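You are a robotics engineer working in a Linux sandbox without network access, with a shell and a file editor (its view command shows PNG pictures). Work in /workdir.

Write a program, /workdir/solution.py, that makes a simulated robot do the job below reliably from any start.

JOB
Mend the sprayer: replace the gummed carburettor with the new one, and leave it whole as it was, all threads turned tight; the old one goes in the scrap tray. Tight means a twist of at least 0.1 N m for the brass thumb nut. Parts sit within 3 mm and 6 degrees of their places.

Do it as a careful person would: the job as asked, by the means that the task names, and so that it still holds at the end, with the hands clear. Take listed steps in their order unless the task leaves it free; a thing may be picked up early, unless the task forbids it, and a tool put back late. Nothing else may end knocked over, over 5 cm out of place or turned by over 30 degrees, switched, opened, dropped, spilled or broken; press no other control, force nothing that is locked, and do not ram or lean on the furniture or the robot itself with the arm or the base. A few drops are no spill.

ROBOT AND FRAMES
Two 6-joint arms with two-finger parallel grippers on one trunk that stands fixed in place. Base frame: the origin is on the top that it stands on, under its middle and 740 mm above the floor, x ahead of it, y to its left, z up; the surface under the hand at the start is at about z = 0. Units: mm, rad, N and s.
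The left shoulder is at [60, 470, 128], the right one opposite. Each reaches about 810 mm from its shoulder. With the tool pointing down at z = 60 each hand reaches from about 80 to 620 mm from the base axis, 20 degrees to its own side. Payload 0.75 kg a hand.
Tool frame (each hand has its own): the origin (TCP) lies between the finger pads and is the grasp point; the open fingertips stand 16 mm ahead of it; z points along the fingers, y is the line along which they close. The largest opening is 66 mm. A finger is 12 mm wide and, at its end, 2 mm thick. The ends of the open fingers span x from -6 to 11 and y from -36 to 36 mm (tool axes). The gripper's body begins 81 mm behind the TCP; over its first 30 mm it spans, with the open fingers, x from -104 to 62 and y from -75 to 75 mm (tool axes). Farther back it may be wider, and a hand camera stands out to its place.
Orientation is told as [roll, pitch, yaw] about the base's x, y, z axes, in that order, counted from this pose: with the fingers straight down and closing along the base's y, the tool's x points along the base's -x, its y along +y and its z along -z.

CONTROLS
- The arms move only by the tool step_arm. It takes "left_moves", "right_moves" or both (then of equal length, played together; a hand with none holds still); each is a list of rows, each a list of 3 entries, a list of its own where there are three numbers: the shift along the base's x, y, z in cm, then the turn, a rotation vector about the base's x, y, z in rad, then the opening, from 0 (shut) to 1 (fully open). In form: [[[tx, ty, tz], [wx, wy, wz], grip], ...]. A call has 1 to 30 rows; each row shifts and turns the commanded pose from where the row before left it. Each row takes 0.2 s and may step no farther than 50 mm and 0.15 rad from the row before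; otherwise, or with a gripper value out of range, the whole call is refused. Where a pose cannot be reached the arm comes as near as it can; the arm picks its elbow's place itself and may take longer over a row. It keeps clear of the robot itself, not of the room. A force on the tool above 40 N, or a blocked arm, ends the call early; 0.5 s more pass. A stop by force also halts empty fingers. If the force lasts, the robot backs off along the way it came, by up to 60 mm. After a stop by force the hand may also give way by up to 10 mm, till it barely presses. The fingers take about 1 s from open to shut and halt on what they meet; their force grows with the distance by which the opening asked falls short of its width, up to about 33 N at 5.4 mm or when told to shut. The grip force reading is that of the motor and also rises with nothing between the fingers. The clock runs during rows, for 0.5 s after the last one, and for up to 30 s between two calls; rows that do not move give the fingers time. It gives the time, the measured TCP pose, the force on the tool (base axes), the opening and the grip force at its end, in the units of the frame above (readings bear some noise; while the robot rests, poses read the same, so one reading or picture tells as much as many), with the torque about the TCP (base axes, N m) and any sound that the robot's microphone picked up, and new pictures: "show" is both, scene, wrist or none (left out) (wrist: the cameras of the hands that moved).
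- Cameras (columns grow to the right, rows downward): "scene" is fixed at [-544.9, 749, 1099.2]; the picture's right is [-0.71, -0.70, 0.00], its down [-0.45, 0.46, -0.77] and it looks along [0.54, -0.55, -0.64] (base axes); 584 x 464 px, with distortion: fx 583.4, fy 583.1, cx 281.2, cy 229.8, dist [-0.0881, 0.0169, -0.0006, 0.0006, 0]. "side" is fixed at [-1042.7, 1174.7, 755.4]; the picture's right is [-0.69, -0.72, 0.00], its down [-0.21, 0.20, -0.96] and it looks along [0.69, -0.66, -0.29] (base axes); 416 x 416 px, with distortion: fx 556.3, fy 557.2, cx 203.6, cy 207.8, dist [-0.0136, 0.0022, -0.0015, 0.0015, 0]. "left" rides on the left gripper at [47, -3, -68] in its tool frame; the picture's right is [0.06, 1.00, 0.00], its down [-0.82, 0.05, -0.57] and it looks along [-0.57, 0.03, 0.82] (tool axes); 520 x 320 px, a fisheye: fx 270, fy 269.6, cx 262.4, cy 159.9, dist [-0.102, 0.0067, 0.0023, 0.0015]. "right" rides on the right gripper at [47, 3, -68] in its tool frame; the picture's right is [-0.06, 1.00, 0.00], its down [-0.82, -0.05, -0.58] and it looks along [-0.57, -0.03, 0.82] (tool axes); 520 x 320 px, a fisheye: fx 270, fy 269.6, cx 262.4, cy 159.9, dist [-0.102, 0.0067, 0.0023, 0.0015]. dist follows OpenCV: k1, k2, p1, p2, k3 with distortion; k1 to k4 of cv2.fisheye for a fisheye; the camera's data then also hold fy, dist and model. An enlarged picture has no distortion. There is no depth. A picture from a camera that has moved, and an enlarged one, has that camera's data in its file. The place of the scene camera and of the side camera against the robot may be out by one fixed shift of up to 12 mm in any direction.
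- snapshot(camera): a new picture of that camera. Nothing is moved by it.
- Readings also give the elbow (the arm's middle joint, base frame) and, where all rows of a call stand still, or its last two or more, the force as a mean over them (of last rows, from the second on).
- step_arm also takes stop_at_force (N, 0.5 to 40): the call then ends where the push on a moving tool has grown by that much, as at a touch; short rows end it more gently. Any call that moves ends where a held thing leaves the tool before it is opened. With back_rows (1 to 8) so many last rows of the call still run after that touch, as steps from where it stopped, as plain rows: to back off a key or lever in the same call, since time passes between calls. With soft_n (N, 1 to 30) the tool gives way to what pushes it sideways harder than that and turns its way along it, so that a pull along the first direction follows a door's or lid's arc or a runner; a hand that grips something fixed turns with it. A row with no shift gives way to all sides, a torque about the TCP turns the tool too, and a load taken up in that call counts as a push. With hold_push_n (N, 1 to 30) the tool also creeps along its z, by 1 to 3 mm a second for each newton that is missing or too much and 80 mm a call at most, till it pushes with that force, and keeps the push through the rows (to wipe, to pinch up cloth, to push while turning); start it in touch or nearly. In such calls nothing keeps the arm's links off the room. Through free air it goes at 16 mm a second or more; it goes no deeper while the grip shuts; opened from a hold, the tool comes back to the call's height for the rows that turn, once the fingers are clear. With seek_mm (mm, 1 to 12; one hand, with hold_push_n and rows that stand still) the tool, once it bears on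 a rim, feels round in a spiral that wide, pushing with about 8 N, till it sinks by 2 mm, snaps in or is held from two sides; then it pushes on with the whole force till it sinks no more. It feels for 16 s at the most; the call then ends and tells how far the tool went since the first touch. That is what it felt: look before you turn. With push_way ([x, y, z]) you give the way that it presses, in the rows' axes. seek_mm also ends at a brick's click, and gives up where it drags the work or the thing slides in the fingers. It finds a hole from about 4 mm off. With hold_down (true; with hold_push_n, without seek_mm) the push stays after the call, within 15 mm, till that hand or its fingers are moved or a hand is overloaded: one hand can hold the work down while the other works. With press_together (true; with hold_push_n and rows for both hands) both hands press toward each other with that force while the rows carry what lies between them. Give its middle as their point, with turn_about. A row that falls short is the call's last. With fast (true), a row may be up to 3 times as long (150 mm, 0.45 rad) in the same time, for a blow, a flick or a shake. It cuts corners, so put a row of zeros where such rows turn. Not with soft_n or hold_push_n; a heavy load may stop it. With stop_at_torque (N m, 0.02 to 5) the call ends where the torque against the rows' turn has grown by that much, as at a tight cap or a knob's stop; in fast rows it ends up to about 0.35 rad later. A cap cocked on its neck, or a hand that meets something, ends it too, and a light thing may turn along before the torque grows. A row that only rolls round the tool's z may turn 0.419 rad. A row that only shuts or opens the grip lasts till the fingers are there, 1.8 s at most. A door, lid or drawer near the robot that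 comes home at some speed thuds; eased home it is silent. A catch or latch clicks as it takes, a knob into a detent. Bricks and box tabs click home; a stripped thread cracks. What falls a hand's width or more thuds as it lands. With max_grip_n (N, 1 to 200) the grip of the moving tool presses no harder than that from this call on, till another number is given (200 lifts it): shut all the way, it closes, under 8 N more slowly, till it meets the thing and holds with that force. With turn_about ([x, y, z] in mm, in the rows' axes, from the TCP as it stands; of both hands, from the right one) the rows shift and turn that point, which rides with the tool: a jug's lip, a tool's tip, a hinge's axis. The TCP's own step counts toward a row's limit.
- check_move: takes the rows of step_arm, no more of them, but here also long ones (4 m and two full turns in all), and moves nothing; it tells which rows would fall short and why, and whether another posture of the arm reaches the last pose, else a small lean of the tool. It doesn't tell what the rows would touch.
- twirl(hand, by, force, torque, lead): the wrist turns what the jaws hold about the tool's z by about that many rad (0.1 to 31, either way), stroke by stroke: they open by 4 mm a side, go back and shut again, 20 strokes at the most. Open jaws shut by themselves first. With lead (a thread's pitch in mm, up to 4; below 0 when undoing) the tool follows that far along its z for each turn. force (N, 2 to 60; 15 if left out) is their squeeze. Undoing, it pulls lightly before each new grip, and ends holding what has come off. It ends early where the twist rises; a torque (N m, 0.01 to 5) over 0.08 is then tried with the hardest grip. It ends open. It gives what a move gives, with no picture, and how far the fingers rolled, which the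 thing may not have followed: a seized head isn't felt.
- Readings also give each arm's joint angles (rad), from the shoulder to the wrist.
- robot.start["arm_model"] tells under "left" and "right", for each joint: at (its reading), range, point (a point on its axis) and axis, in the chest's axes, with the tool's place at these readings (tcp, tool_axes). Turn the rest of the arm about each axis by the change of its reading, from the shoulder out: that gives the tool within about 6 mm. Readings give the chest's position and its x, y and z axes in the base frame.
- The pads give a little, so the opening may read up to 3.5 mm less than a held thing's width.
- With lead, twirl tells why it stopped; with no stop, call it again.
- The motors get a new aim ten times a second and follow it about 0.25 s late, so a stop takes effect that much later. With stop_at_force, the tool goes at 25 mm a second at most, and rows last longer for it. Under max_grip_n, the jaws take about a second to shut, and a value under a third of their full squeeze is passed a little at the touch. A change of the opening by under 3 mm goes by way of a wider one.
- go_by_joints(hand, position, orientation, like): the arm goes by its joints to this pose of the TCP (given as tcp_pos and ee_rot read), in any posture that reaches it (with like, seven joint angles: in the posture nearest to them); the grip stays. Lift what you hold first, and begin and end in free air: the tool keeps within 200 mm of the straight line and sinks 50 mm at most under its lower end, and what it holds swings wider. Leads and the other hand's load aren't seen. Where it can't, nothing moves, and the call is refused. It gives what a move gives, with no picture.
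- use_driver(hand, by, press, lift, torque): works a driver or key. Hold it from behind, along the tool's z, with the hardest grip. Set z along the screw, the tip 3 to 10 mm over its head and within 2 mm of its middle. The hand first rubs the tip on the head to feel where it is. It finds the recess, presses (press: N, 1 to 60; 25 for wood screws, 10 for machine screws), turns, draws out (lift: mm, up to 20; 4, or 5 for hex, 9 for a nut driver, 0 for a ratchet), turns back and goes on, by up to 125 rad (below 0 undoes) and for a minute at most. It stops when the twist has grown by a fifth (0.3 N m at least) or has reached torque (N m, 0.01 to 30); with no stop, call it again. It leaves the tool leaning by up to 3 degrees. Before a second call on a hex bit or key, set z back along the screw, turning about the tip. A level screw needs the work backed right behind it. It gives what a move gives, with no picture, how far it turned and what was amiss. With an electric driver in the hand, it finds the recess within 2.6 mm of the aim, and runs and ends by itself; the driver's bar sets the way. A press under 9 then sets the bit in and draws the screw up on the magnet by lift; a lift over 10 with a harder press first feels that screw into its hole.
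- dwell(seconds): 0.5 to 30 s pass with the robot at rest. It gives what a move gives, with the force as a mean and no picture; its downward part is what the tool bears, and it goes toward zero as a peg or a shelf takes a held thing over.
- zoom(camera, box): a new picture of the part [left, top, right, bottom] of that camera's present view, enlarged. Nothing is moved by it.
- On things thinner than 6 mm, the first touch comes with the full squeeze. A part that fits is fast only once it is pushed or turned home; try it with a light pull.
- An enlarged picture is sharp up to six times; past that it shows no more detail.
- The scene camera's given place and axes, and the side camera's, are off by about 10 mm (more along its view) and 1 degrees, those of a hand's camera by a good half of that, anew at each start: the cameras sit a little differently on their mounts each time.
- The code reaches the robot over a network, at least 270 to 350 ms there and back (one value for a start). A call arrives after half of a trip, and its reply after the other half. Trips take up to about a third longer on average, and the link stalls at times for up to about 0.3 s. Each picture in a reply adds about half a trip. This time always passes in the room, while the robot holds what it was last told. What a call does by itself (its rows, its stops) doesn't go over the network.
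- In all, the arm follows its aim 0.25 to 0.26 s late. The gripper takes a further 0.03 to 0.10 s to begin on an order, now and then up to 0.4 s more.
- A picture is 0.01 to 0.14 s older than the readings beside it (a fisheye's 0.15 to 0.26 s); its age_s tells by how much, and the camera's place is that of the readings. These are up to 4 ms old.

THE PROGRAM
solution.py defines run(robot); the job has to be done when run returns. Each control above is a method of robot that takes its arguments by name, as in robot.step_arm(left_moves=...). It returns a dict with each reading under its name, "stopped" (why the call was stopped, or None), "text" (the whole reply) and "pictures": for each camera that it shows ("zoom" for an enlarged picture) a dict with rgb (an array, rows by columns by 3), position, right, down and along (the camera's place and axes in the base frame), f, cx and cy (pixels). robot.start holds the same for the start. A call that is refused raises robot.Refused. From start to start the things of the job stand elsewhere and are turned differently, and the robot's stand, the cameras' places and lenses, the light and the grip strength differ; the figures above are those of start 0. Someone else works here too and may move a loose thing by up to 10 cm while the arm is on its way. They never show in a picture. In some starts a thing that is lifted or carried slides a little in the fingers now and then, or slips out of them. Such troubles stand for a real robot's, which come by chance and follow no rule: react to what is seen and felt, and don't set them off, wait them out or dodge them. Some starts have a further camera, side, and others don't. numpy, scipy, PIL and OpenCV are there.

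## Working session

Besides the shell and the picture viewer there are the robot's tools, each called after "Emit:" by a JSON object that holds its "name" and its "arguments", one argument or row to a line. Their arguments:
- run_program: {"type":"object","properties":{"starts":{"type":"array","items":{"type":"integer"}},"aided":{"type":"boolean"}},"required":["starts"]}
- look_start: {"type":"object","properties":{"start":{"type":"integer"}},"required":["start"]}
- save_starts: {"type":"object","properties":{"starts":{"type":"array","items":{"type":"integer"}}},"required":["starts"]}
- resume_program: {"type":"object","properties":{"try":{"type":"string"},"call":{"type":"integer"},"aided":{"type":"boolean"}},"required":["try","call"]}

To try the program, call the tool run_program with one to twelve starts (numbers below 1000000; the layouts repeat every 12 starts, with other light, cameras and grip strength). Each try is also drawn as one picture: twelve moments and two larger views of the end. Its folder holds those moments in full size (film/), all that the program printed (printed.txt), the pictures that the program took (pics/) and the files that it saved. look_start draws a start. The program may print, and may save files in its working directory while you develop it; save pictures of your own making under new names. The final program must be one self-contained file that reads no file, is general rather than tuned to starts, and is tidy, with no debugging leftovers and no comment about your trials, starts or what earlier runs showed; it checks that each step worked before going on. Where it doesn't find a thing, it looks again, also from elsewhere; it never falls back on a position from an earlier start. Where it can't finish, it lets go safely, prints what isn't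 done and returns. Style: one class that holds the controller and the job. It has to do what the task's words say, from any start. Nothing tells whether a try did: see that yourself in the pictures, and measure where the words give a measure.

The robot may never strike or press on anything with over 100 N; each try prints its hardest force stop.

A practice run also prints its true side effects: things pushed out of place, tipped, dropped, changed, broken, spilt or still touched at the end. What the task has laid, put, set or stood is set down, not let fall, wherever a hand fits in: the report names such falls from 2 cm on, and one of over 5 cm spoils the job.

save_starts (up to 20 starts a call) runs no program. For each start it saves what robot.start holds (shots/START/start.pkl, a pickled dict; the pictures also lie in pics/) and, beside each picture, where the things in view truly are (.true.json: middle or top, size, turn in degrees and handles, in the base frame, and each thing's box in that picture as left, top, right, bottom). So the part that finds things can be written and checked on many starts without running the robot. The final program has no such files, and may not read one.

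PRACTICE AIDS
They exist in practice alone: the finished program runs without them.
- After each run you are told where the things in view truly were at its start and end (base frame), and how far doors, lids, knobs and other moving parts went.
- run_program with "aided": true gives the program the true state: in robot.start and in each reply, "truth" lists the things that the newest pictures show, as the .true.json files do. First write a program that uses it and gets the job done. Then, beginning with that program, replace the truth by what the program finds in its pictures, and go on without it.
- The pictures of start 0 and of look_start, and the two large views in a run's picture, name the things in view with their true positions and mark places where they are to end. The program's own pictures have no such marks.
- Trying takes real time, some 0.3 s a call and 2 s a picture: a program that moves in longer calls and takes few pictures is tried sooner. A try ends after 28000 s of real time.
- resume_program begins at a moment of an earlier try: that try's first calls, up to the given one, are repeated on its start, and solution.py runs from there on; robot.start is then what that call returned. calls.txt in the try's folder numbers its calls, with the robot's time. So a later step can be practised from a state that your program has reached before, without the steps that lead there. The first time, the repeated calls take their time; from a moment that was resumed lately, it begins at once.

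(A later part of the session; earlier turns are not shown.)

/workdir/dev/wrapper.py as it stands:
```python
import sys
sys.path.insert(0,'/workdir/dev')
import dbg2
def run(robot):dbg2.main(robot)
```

View /tmp/a.png

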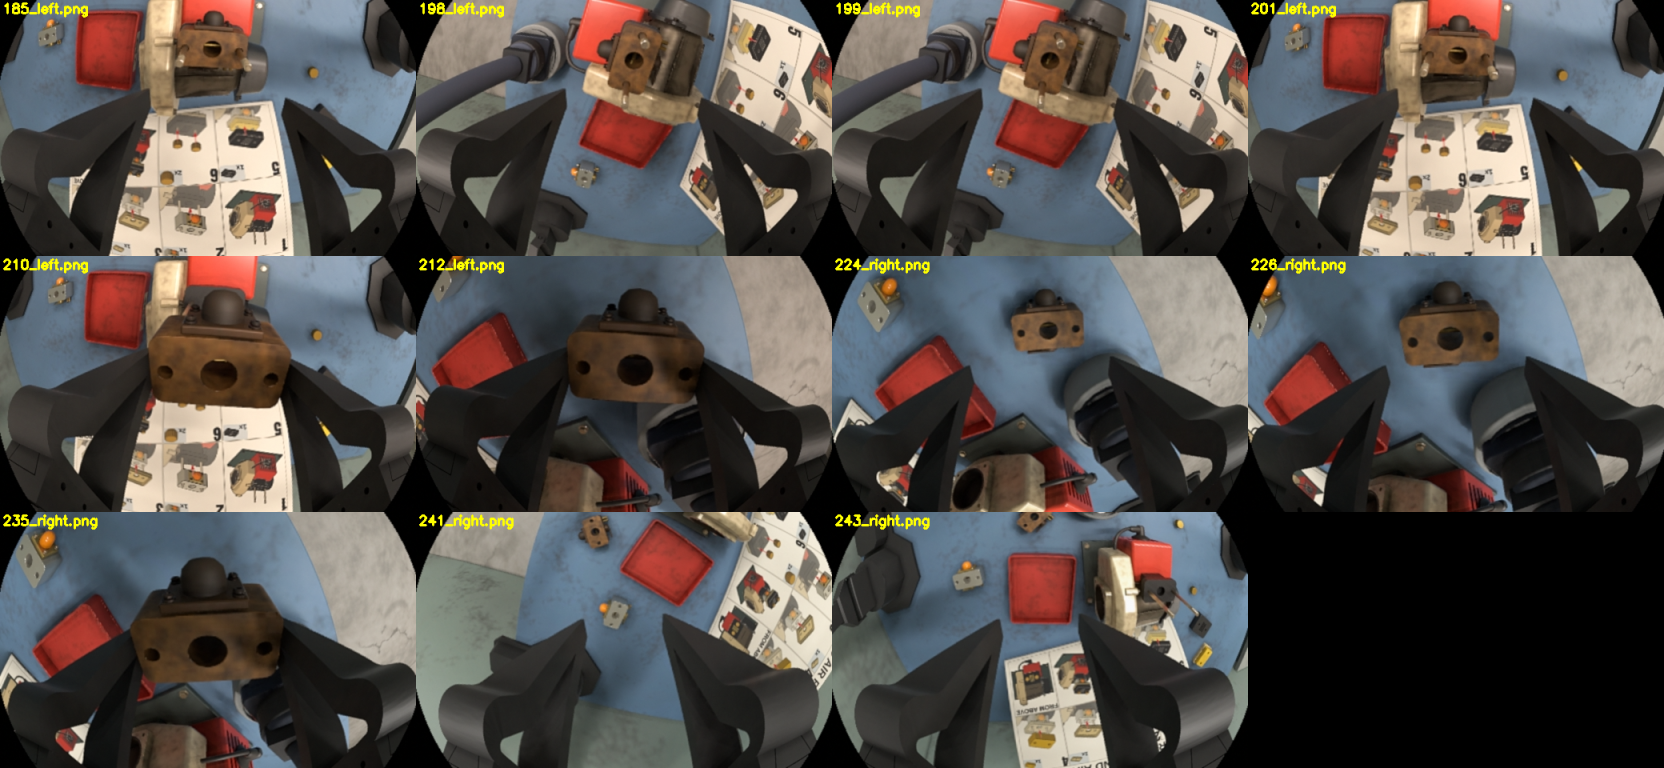

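View /tmp/b.png

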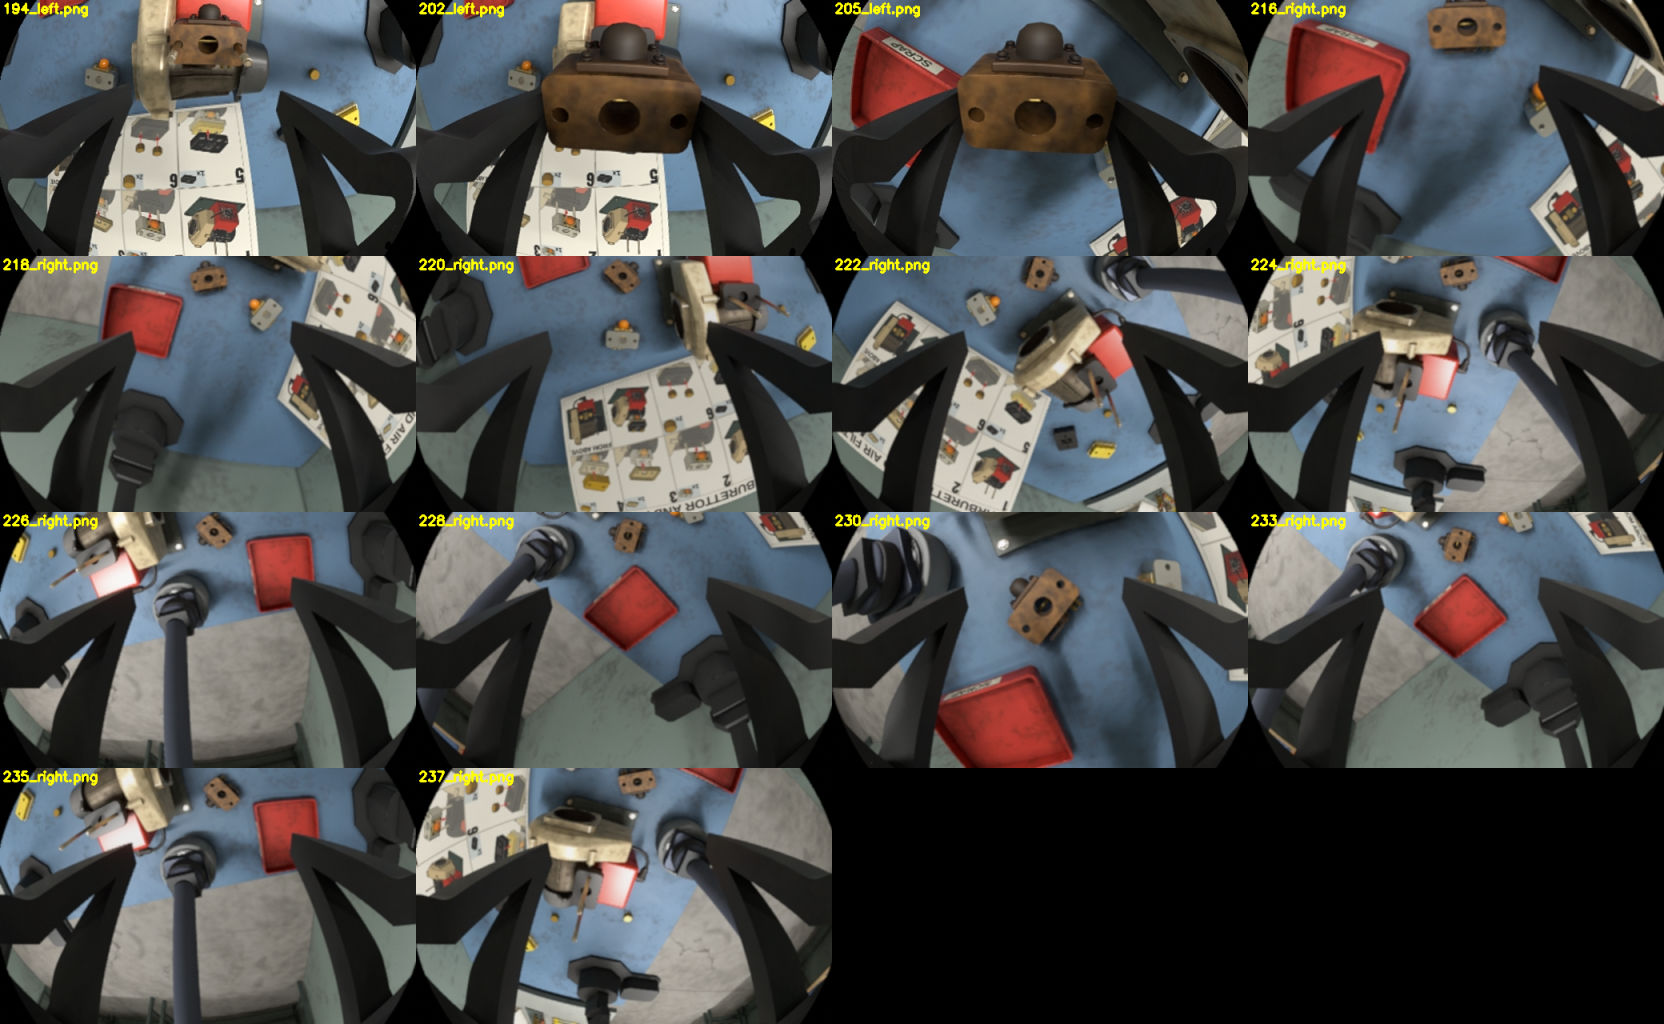

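```bash
cd /workdir; cp dev/wrapper.py solution.py
```

```text
(no output)
```

Emit:
{"name": "run_program", "arguments": {
  "starts": [660008,87001]
}}

```text
start 660008: the program ran to its end; ended at 1001 s after 464 calls; force stops 0; side effects: none; picture: runs/055_start660008/film.png
truly, at the start (base frame, mm): new carburettor middle [224.0, -113.0, 15.0], turned -107.0 degrees; cream filter housing middle [145.0, 60.0, 178.0], turned -90.0 degrees; black filter cover middle [145.0, 60.0, 194.0], turned -90.0 degrees; brass thumb nut middle [145.0, 82.0, 211.0], turned -90.0 degrees; brass thumb nut middle [145.0, 38.0, 211.0], turned -90.0 degrees; gummed carburettor middle [141.0, 60.0, 157.0], turned -90.0 degrees; scrap tray top [16.0, -196.0, 4.0], turned 179.0 degrees; carburettor leaflet middle [410.0, -68.0, 133.0], turned -81.0 degrees; scrap tray middle [16.0, -196.0, 12.0], turned 179.0 degrees
truly, at the end (base frame, mm): new carburettor middle [140.0, 60.0, 157.0], turned -90.0 degrees; cream filter housing middle [145.0, 61.0, 178.0], turned -90.0 degrees; yellow filter foam middle [143.0, 61.0, 186.0], turned -90.0 degrees; black filter cover middle [145.0, 61.0, 194.0], turned -90.0 degrees; brass thumb nut middle [145.0, 82.0, 211.0], turned 72.0 degrees; brass thumb nut middle [145.0, 38.0, 211.0], turned -32.0 degrees; gummed carburettor middle [15.0, -198.0, 19.0], turned -150.0 degrees; scrap tray top [16.0, -196.0, 4.0], turned 179.0 degrees; carburettor leaflet middle [410.0, -68.0, 133.0], turned -81.0 degrees
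Trying to tighten the second nut: the fingers close to 0 mm instead of 18
The sprayer is mended.

start 87001: the program ran to its end; ended at 944 s after 430 calls; force stops 0; side effects: none; picture: runs/055_start87001/film.png
truly, at the start (base frame, mm): new carburettor middle [126.0, -248.0, 15.0], turned -90.0 degrees; cream filter housing middle [145.0, 60.0, 178.0], turned -90.0 degrees; black filter cover middle [145.0, 60.0, 194.0], turned -90.0 degrees; brass thumb nut middle [145.0, 82.0, 211.0], turned -90.0 degrees; brass thumb nut middle [145.0, 38.0, 211.0], turned -90.0 degrees; gummed carburettor middle [141.0, 60.0, 157.0], turned -90.0 degrees; scrap tray top [181.0, -116.0, 4.0], turned 171.0 degrees
truly, at the end (base frame, mm): new carburettor middle [140.0, 61.0, 157.0], turned -90.0 degrees; cream filter housing middle [145.0, 61.0, 178.0], turned -88.0 degrees; yellow filter foam middle [146.0, 62.0, 186.0], turned -87.0 degrees; black filter cover middle [145.0, 61.0, 194.0], turned -88.0 degrees; brass thumb nut middle [145.0, 82.0, 211.0], turned -142.0 degrees; brass thumb nut middle [145.0, 38.0, 211.0], turned -22.0 degrees; gummed carburettor middle [182.0, -114.0, 19.0], turned -158.0 degrees; scrap tray top [181.0, -116.0, 4.0], turned 171.0 degrees
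The sprayer is mended.
```

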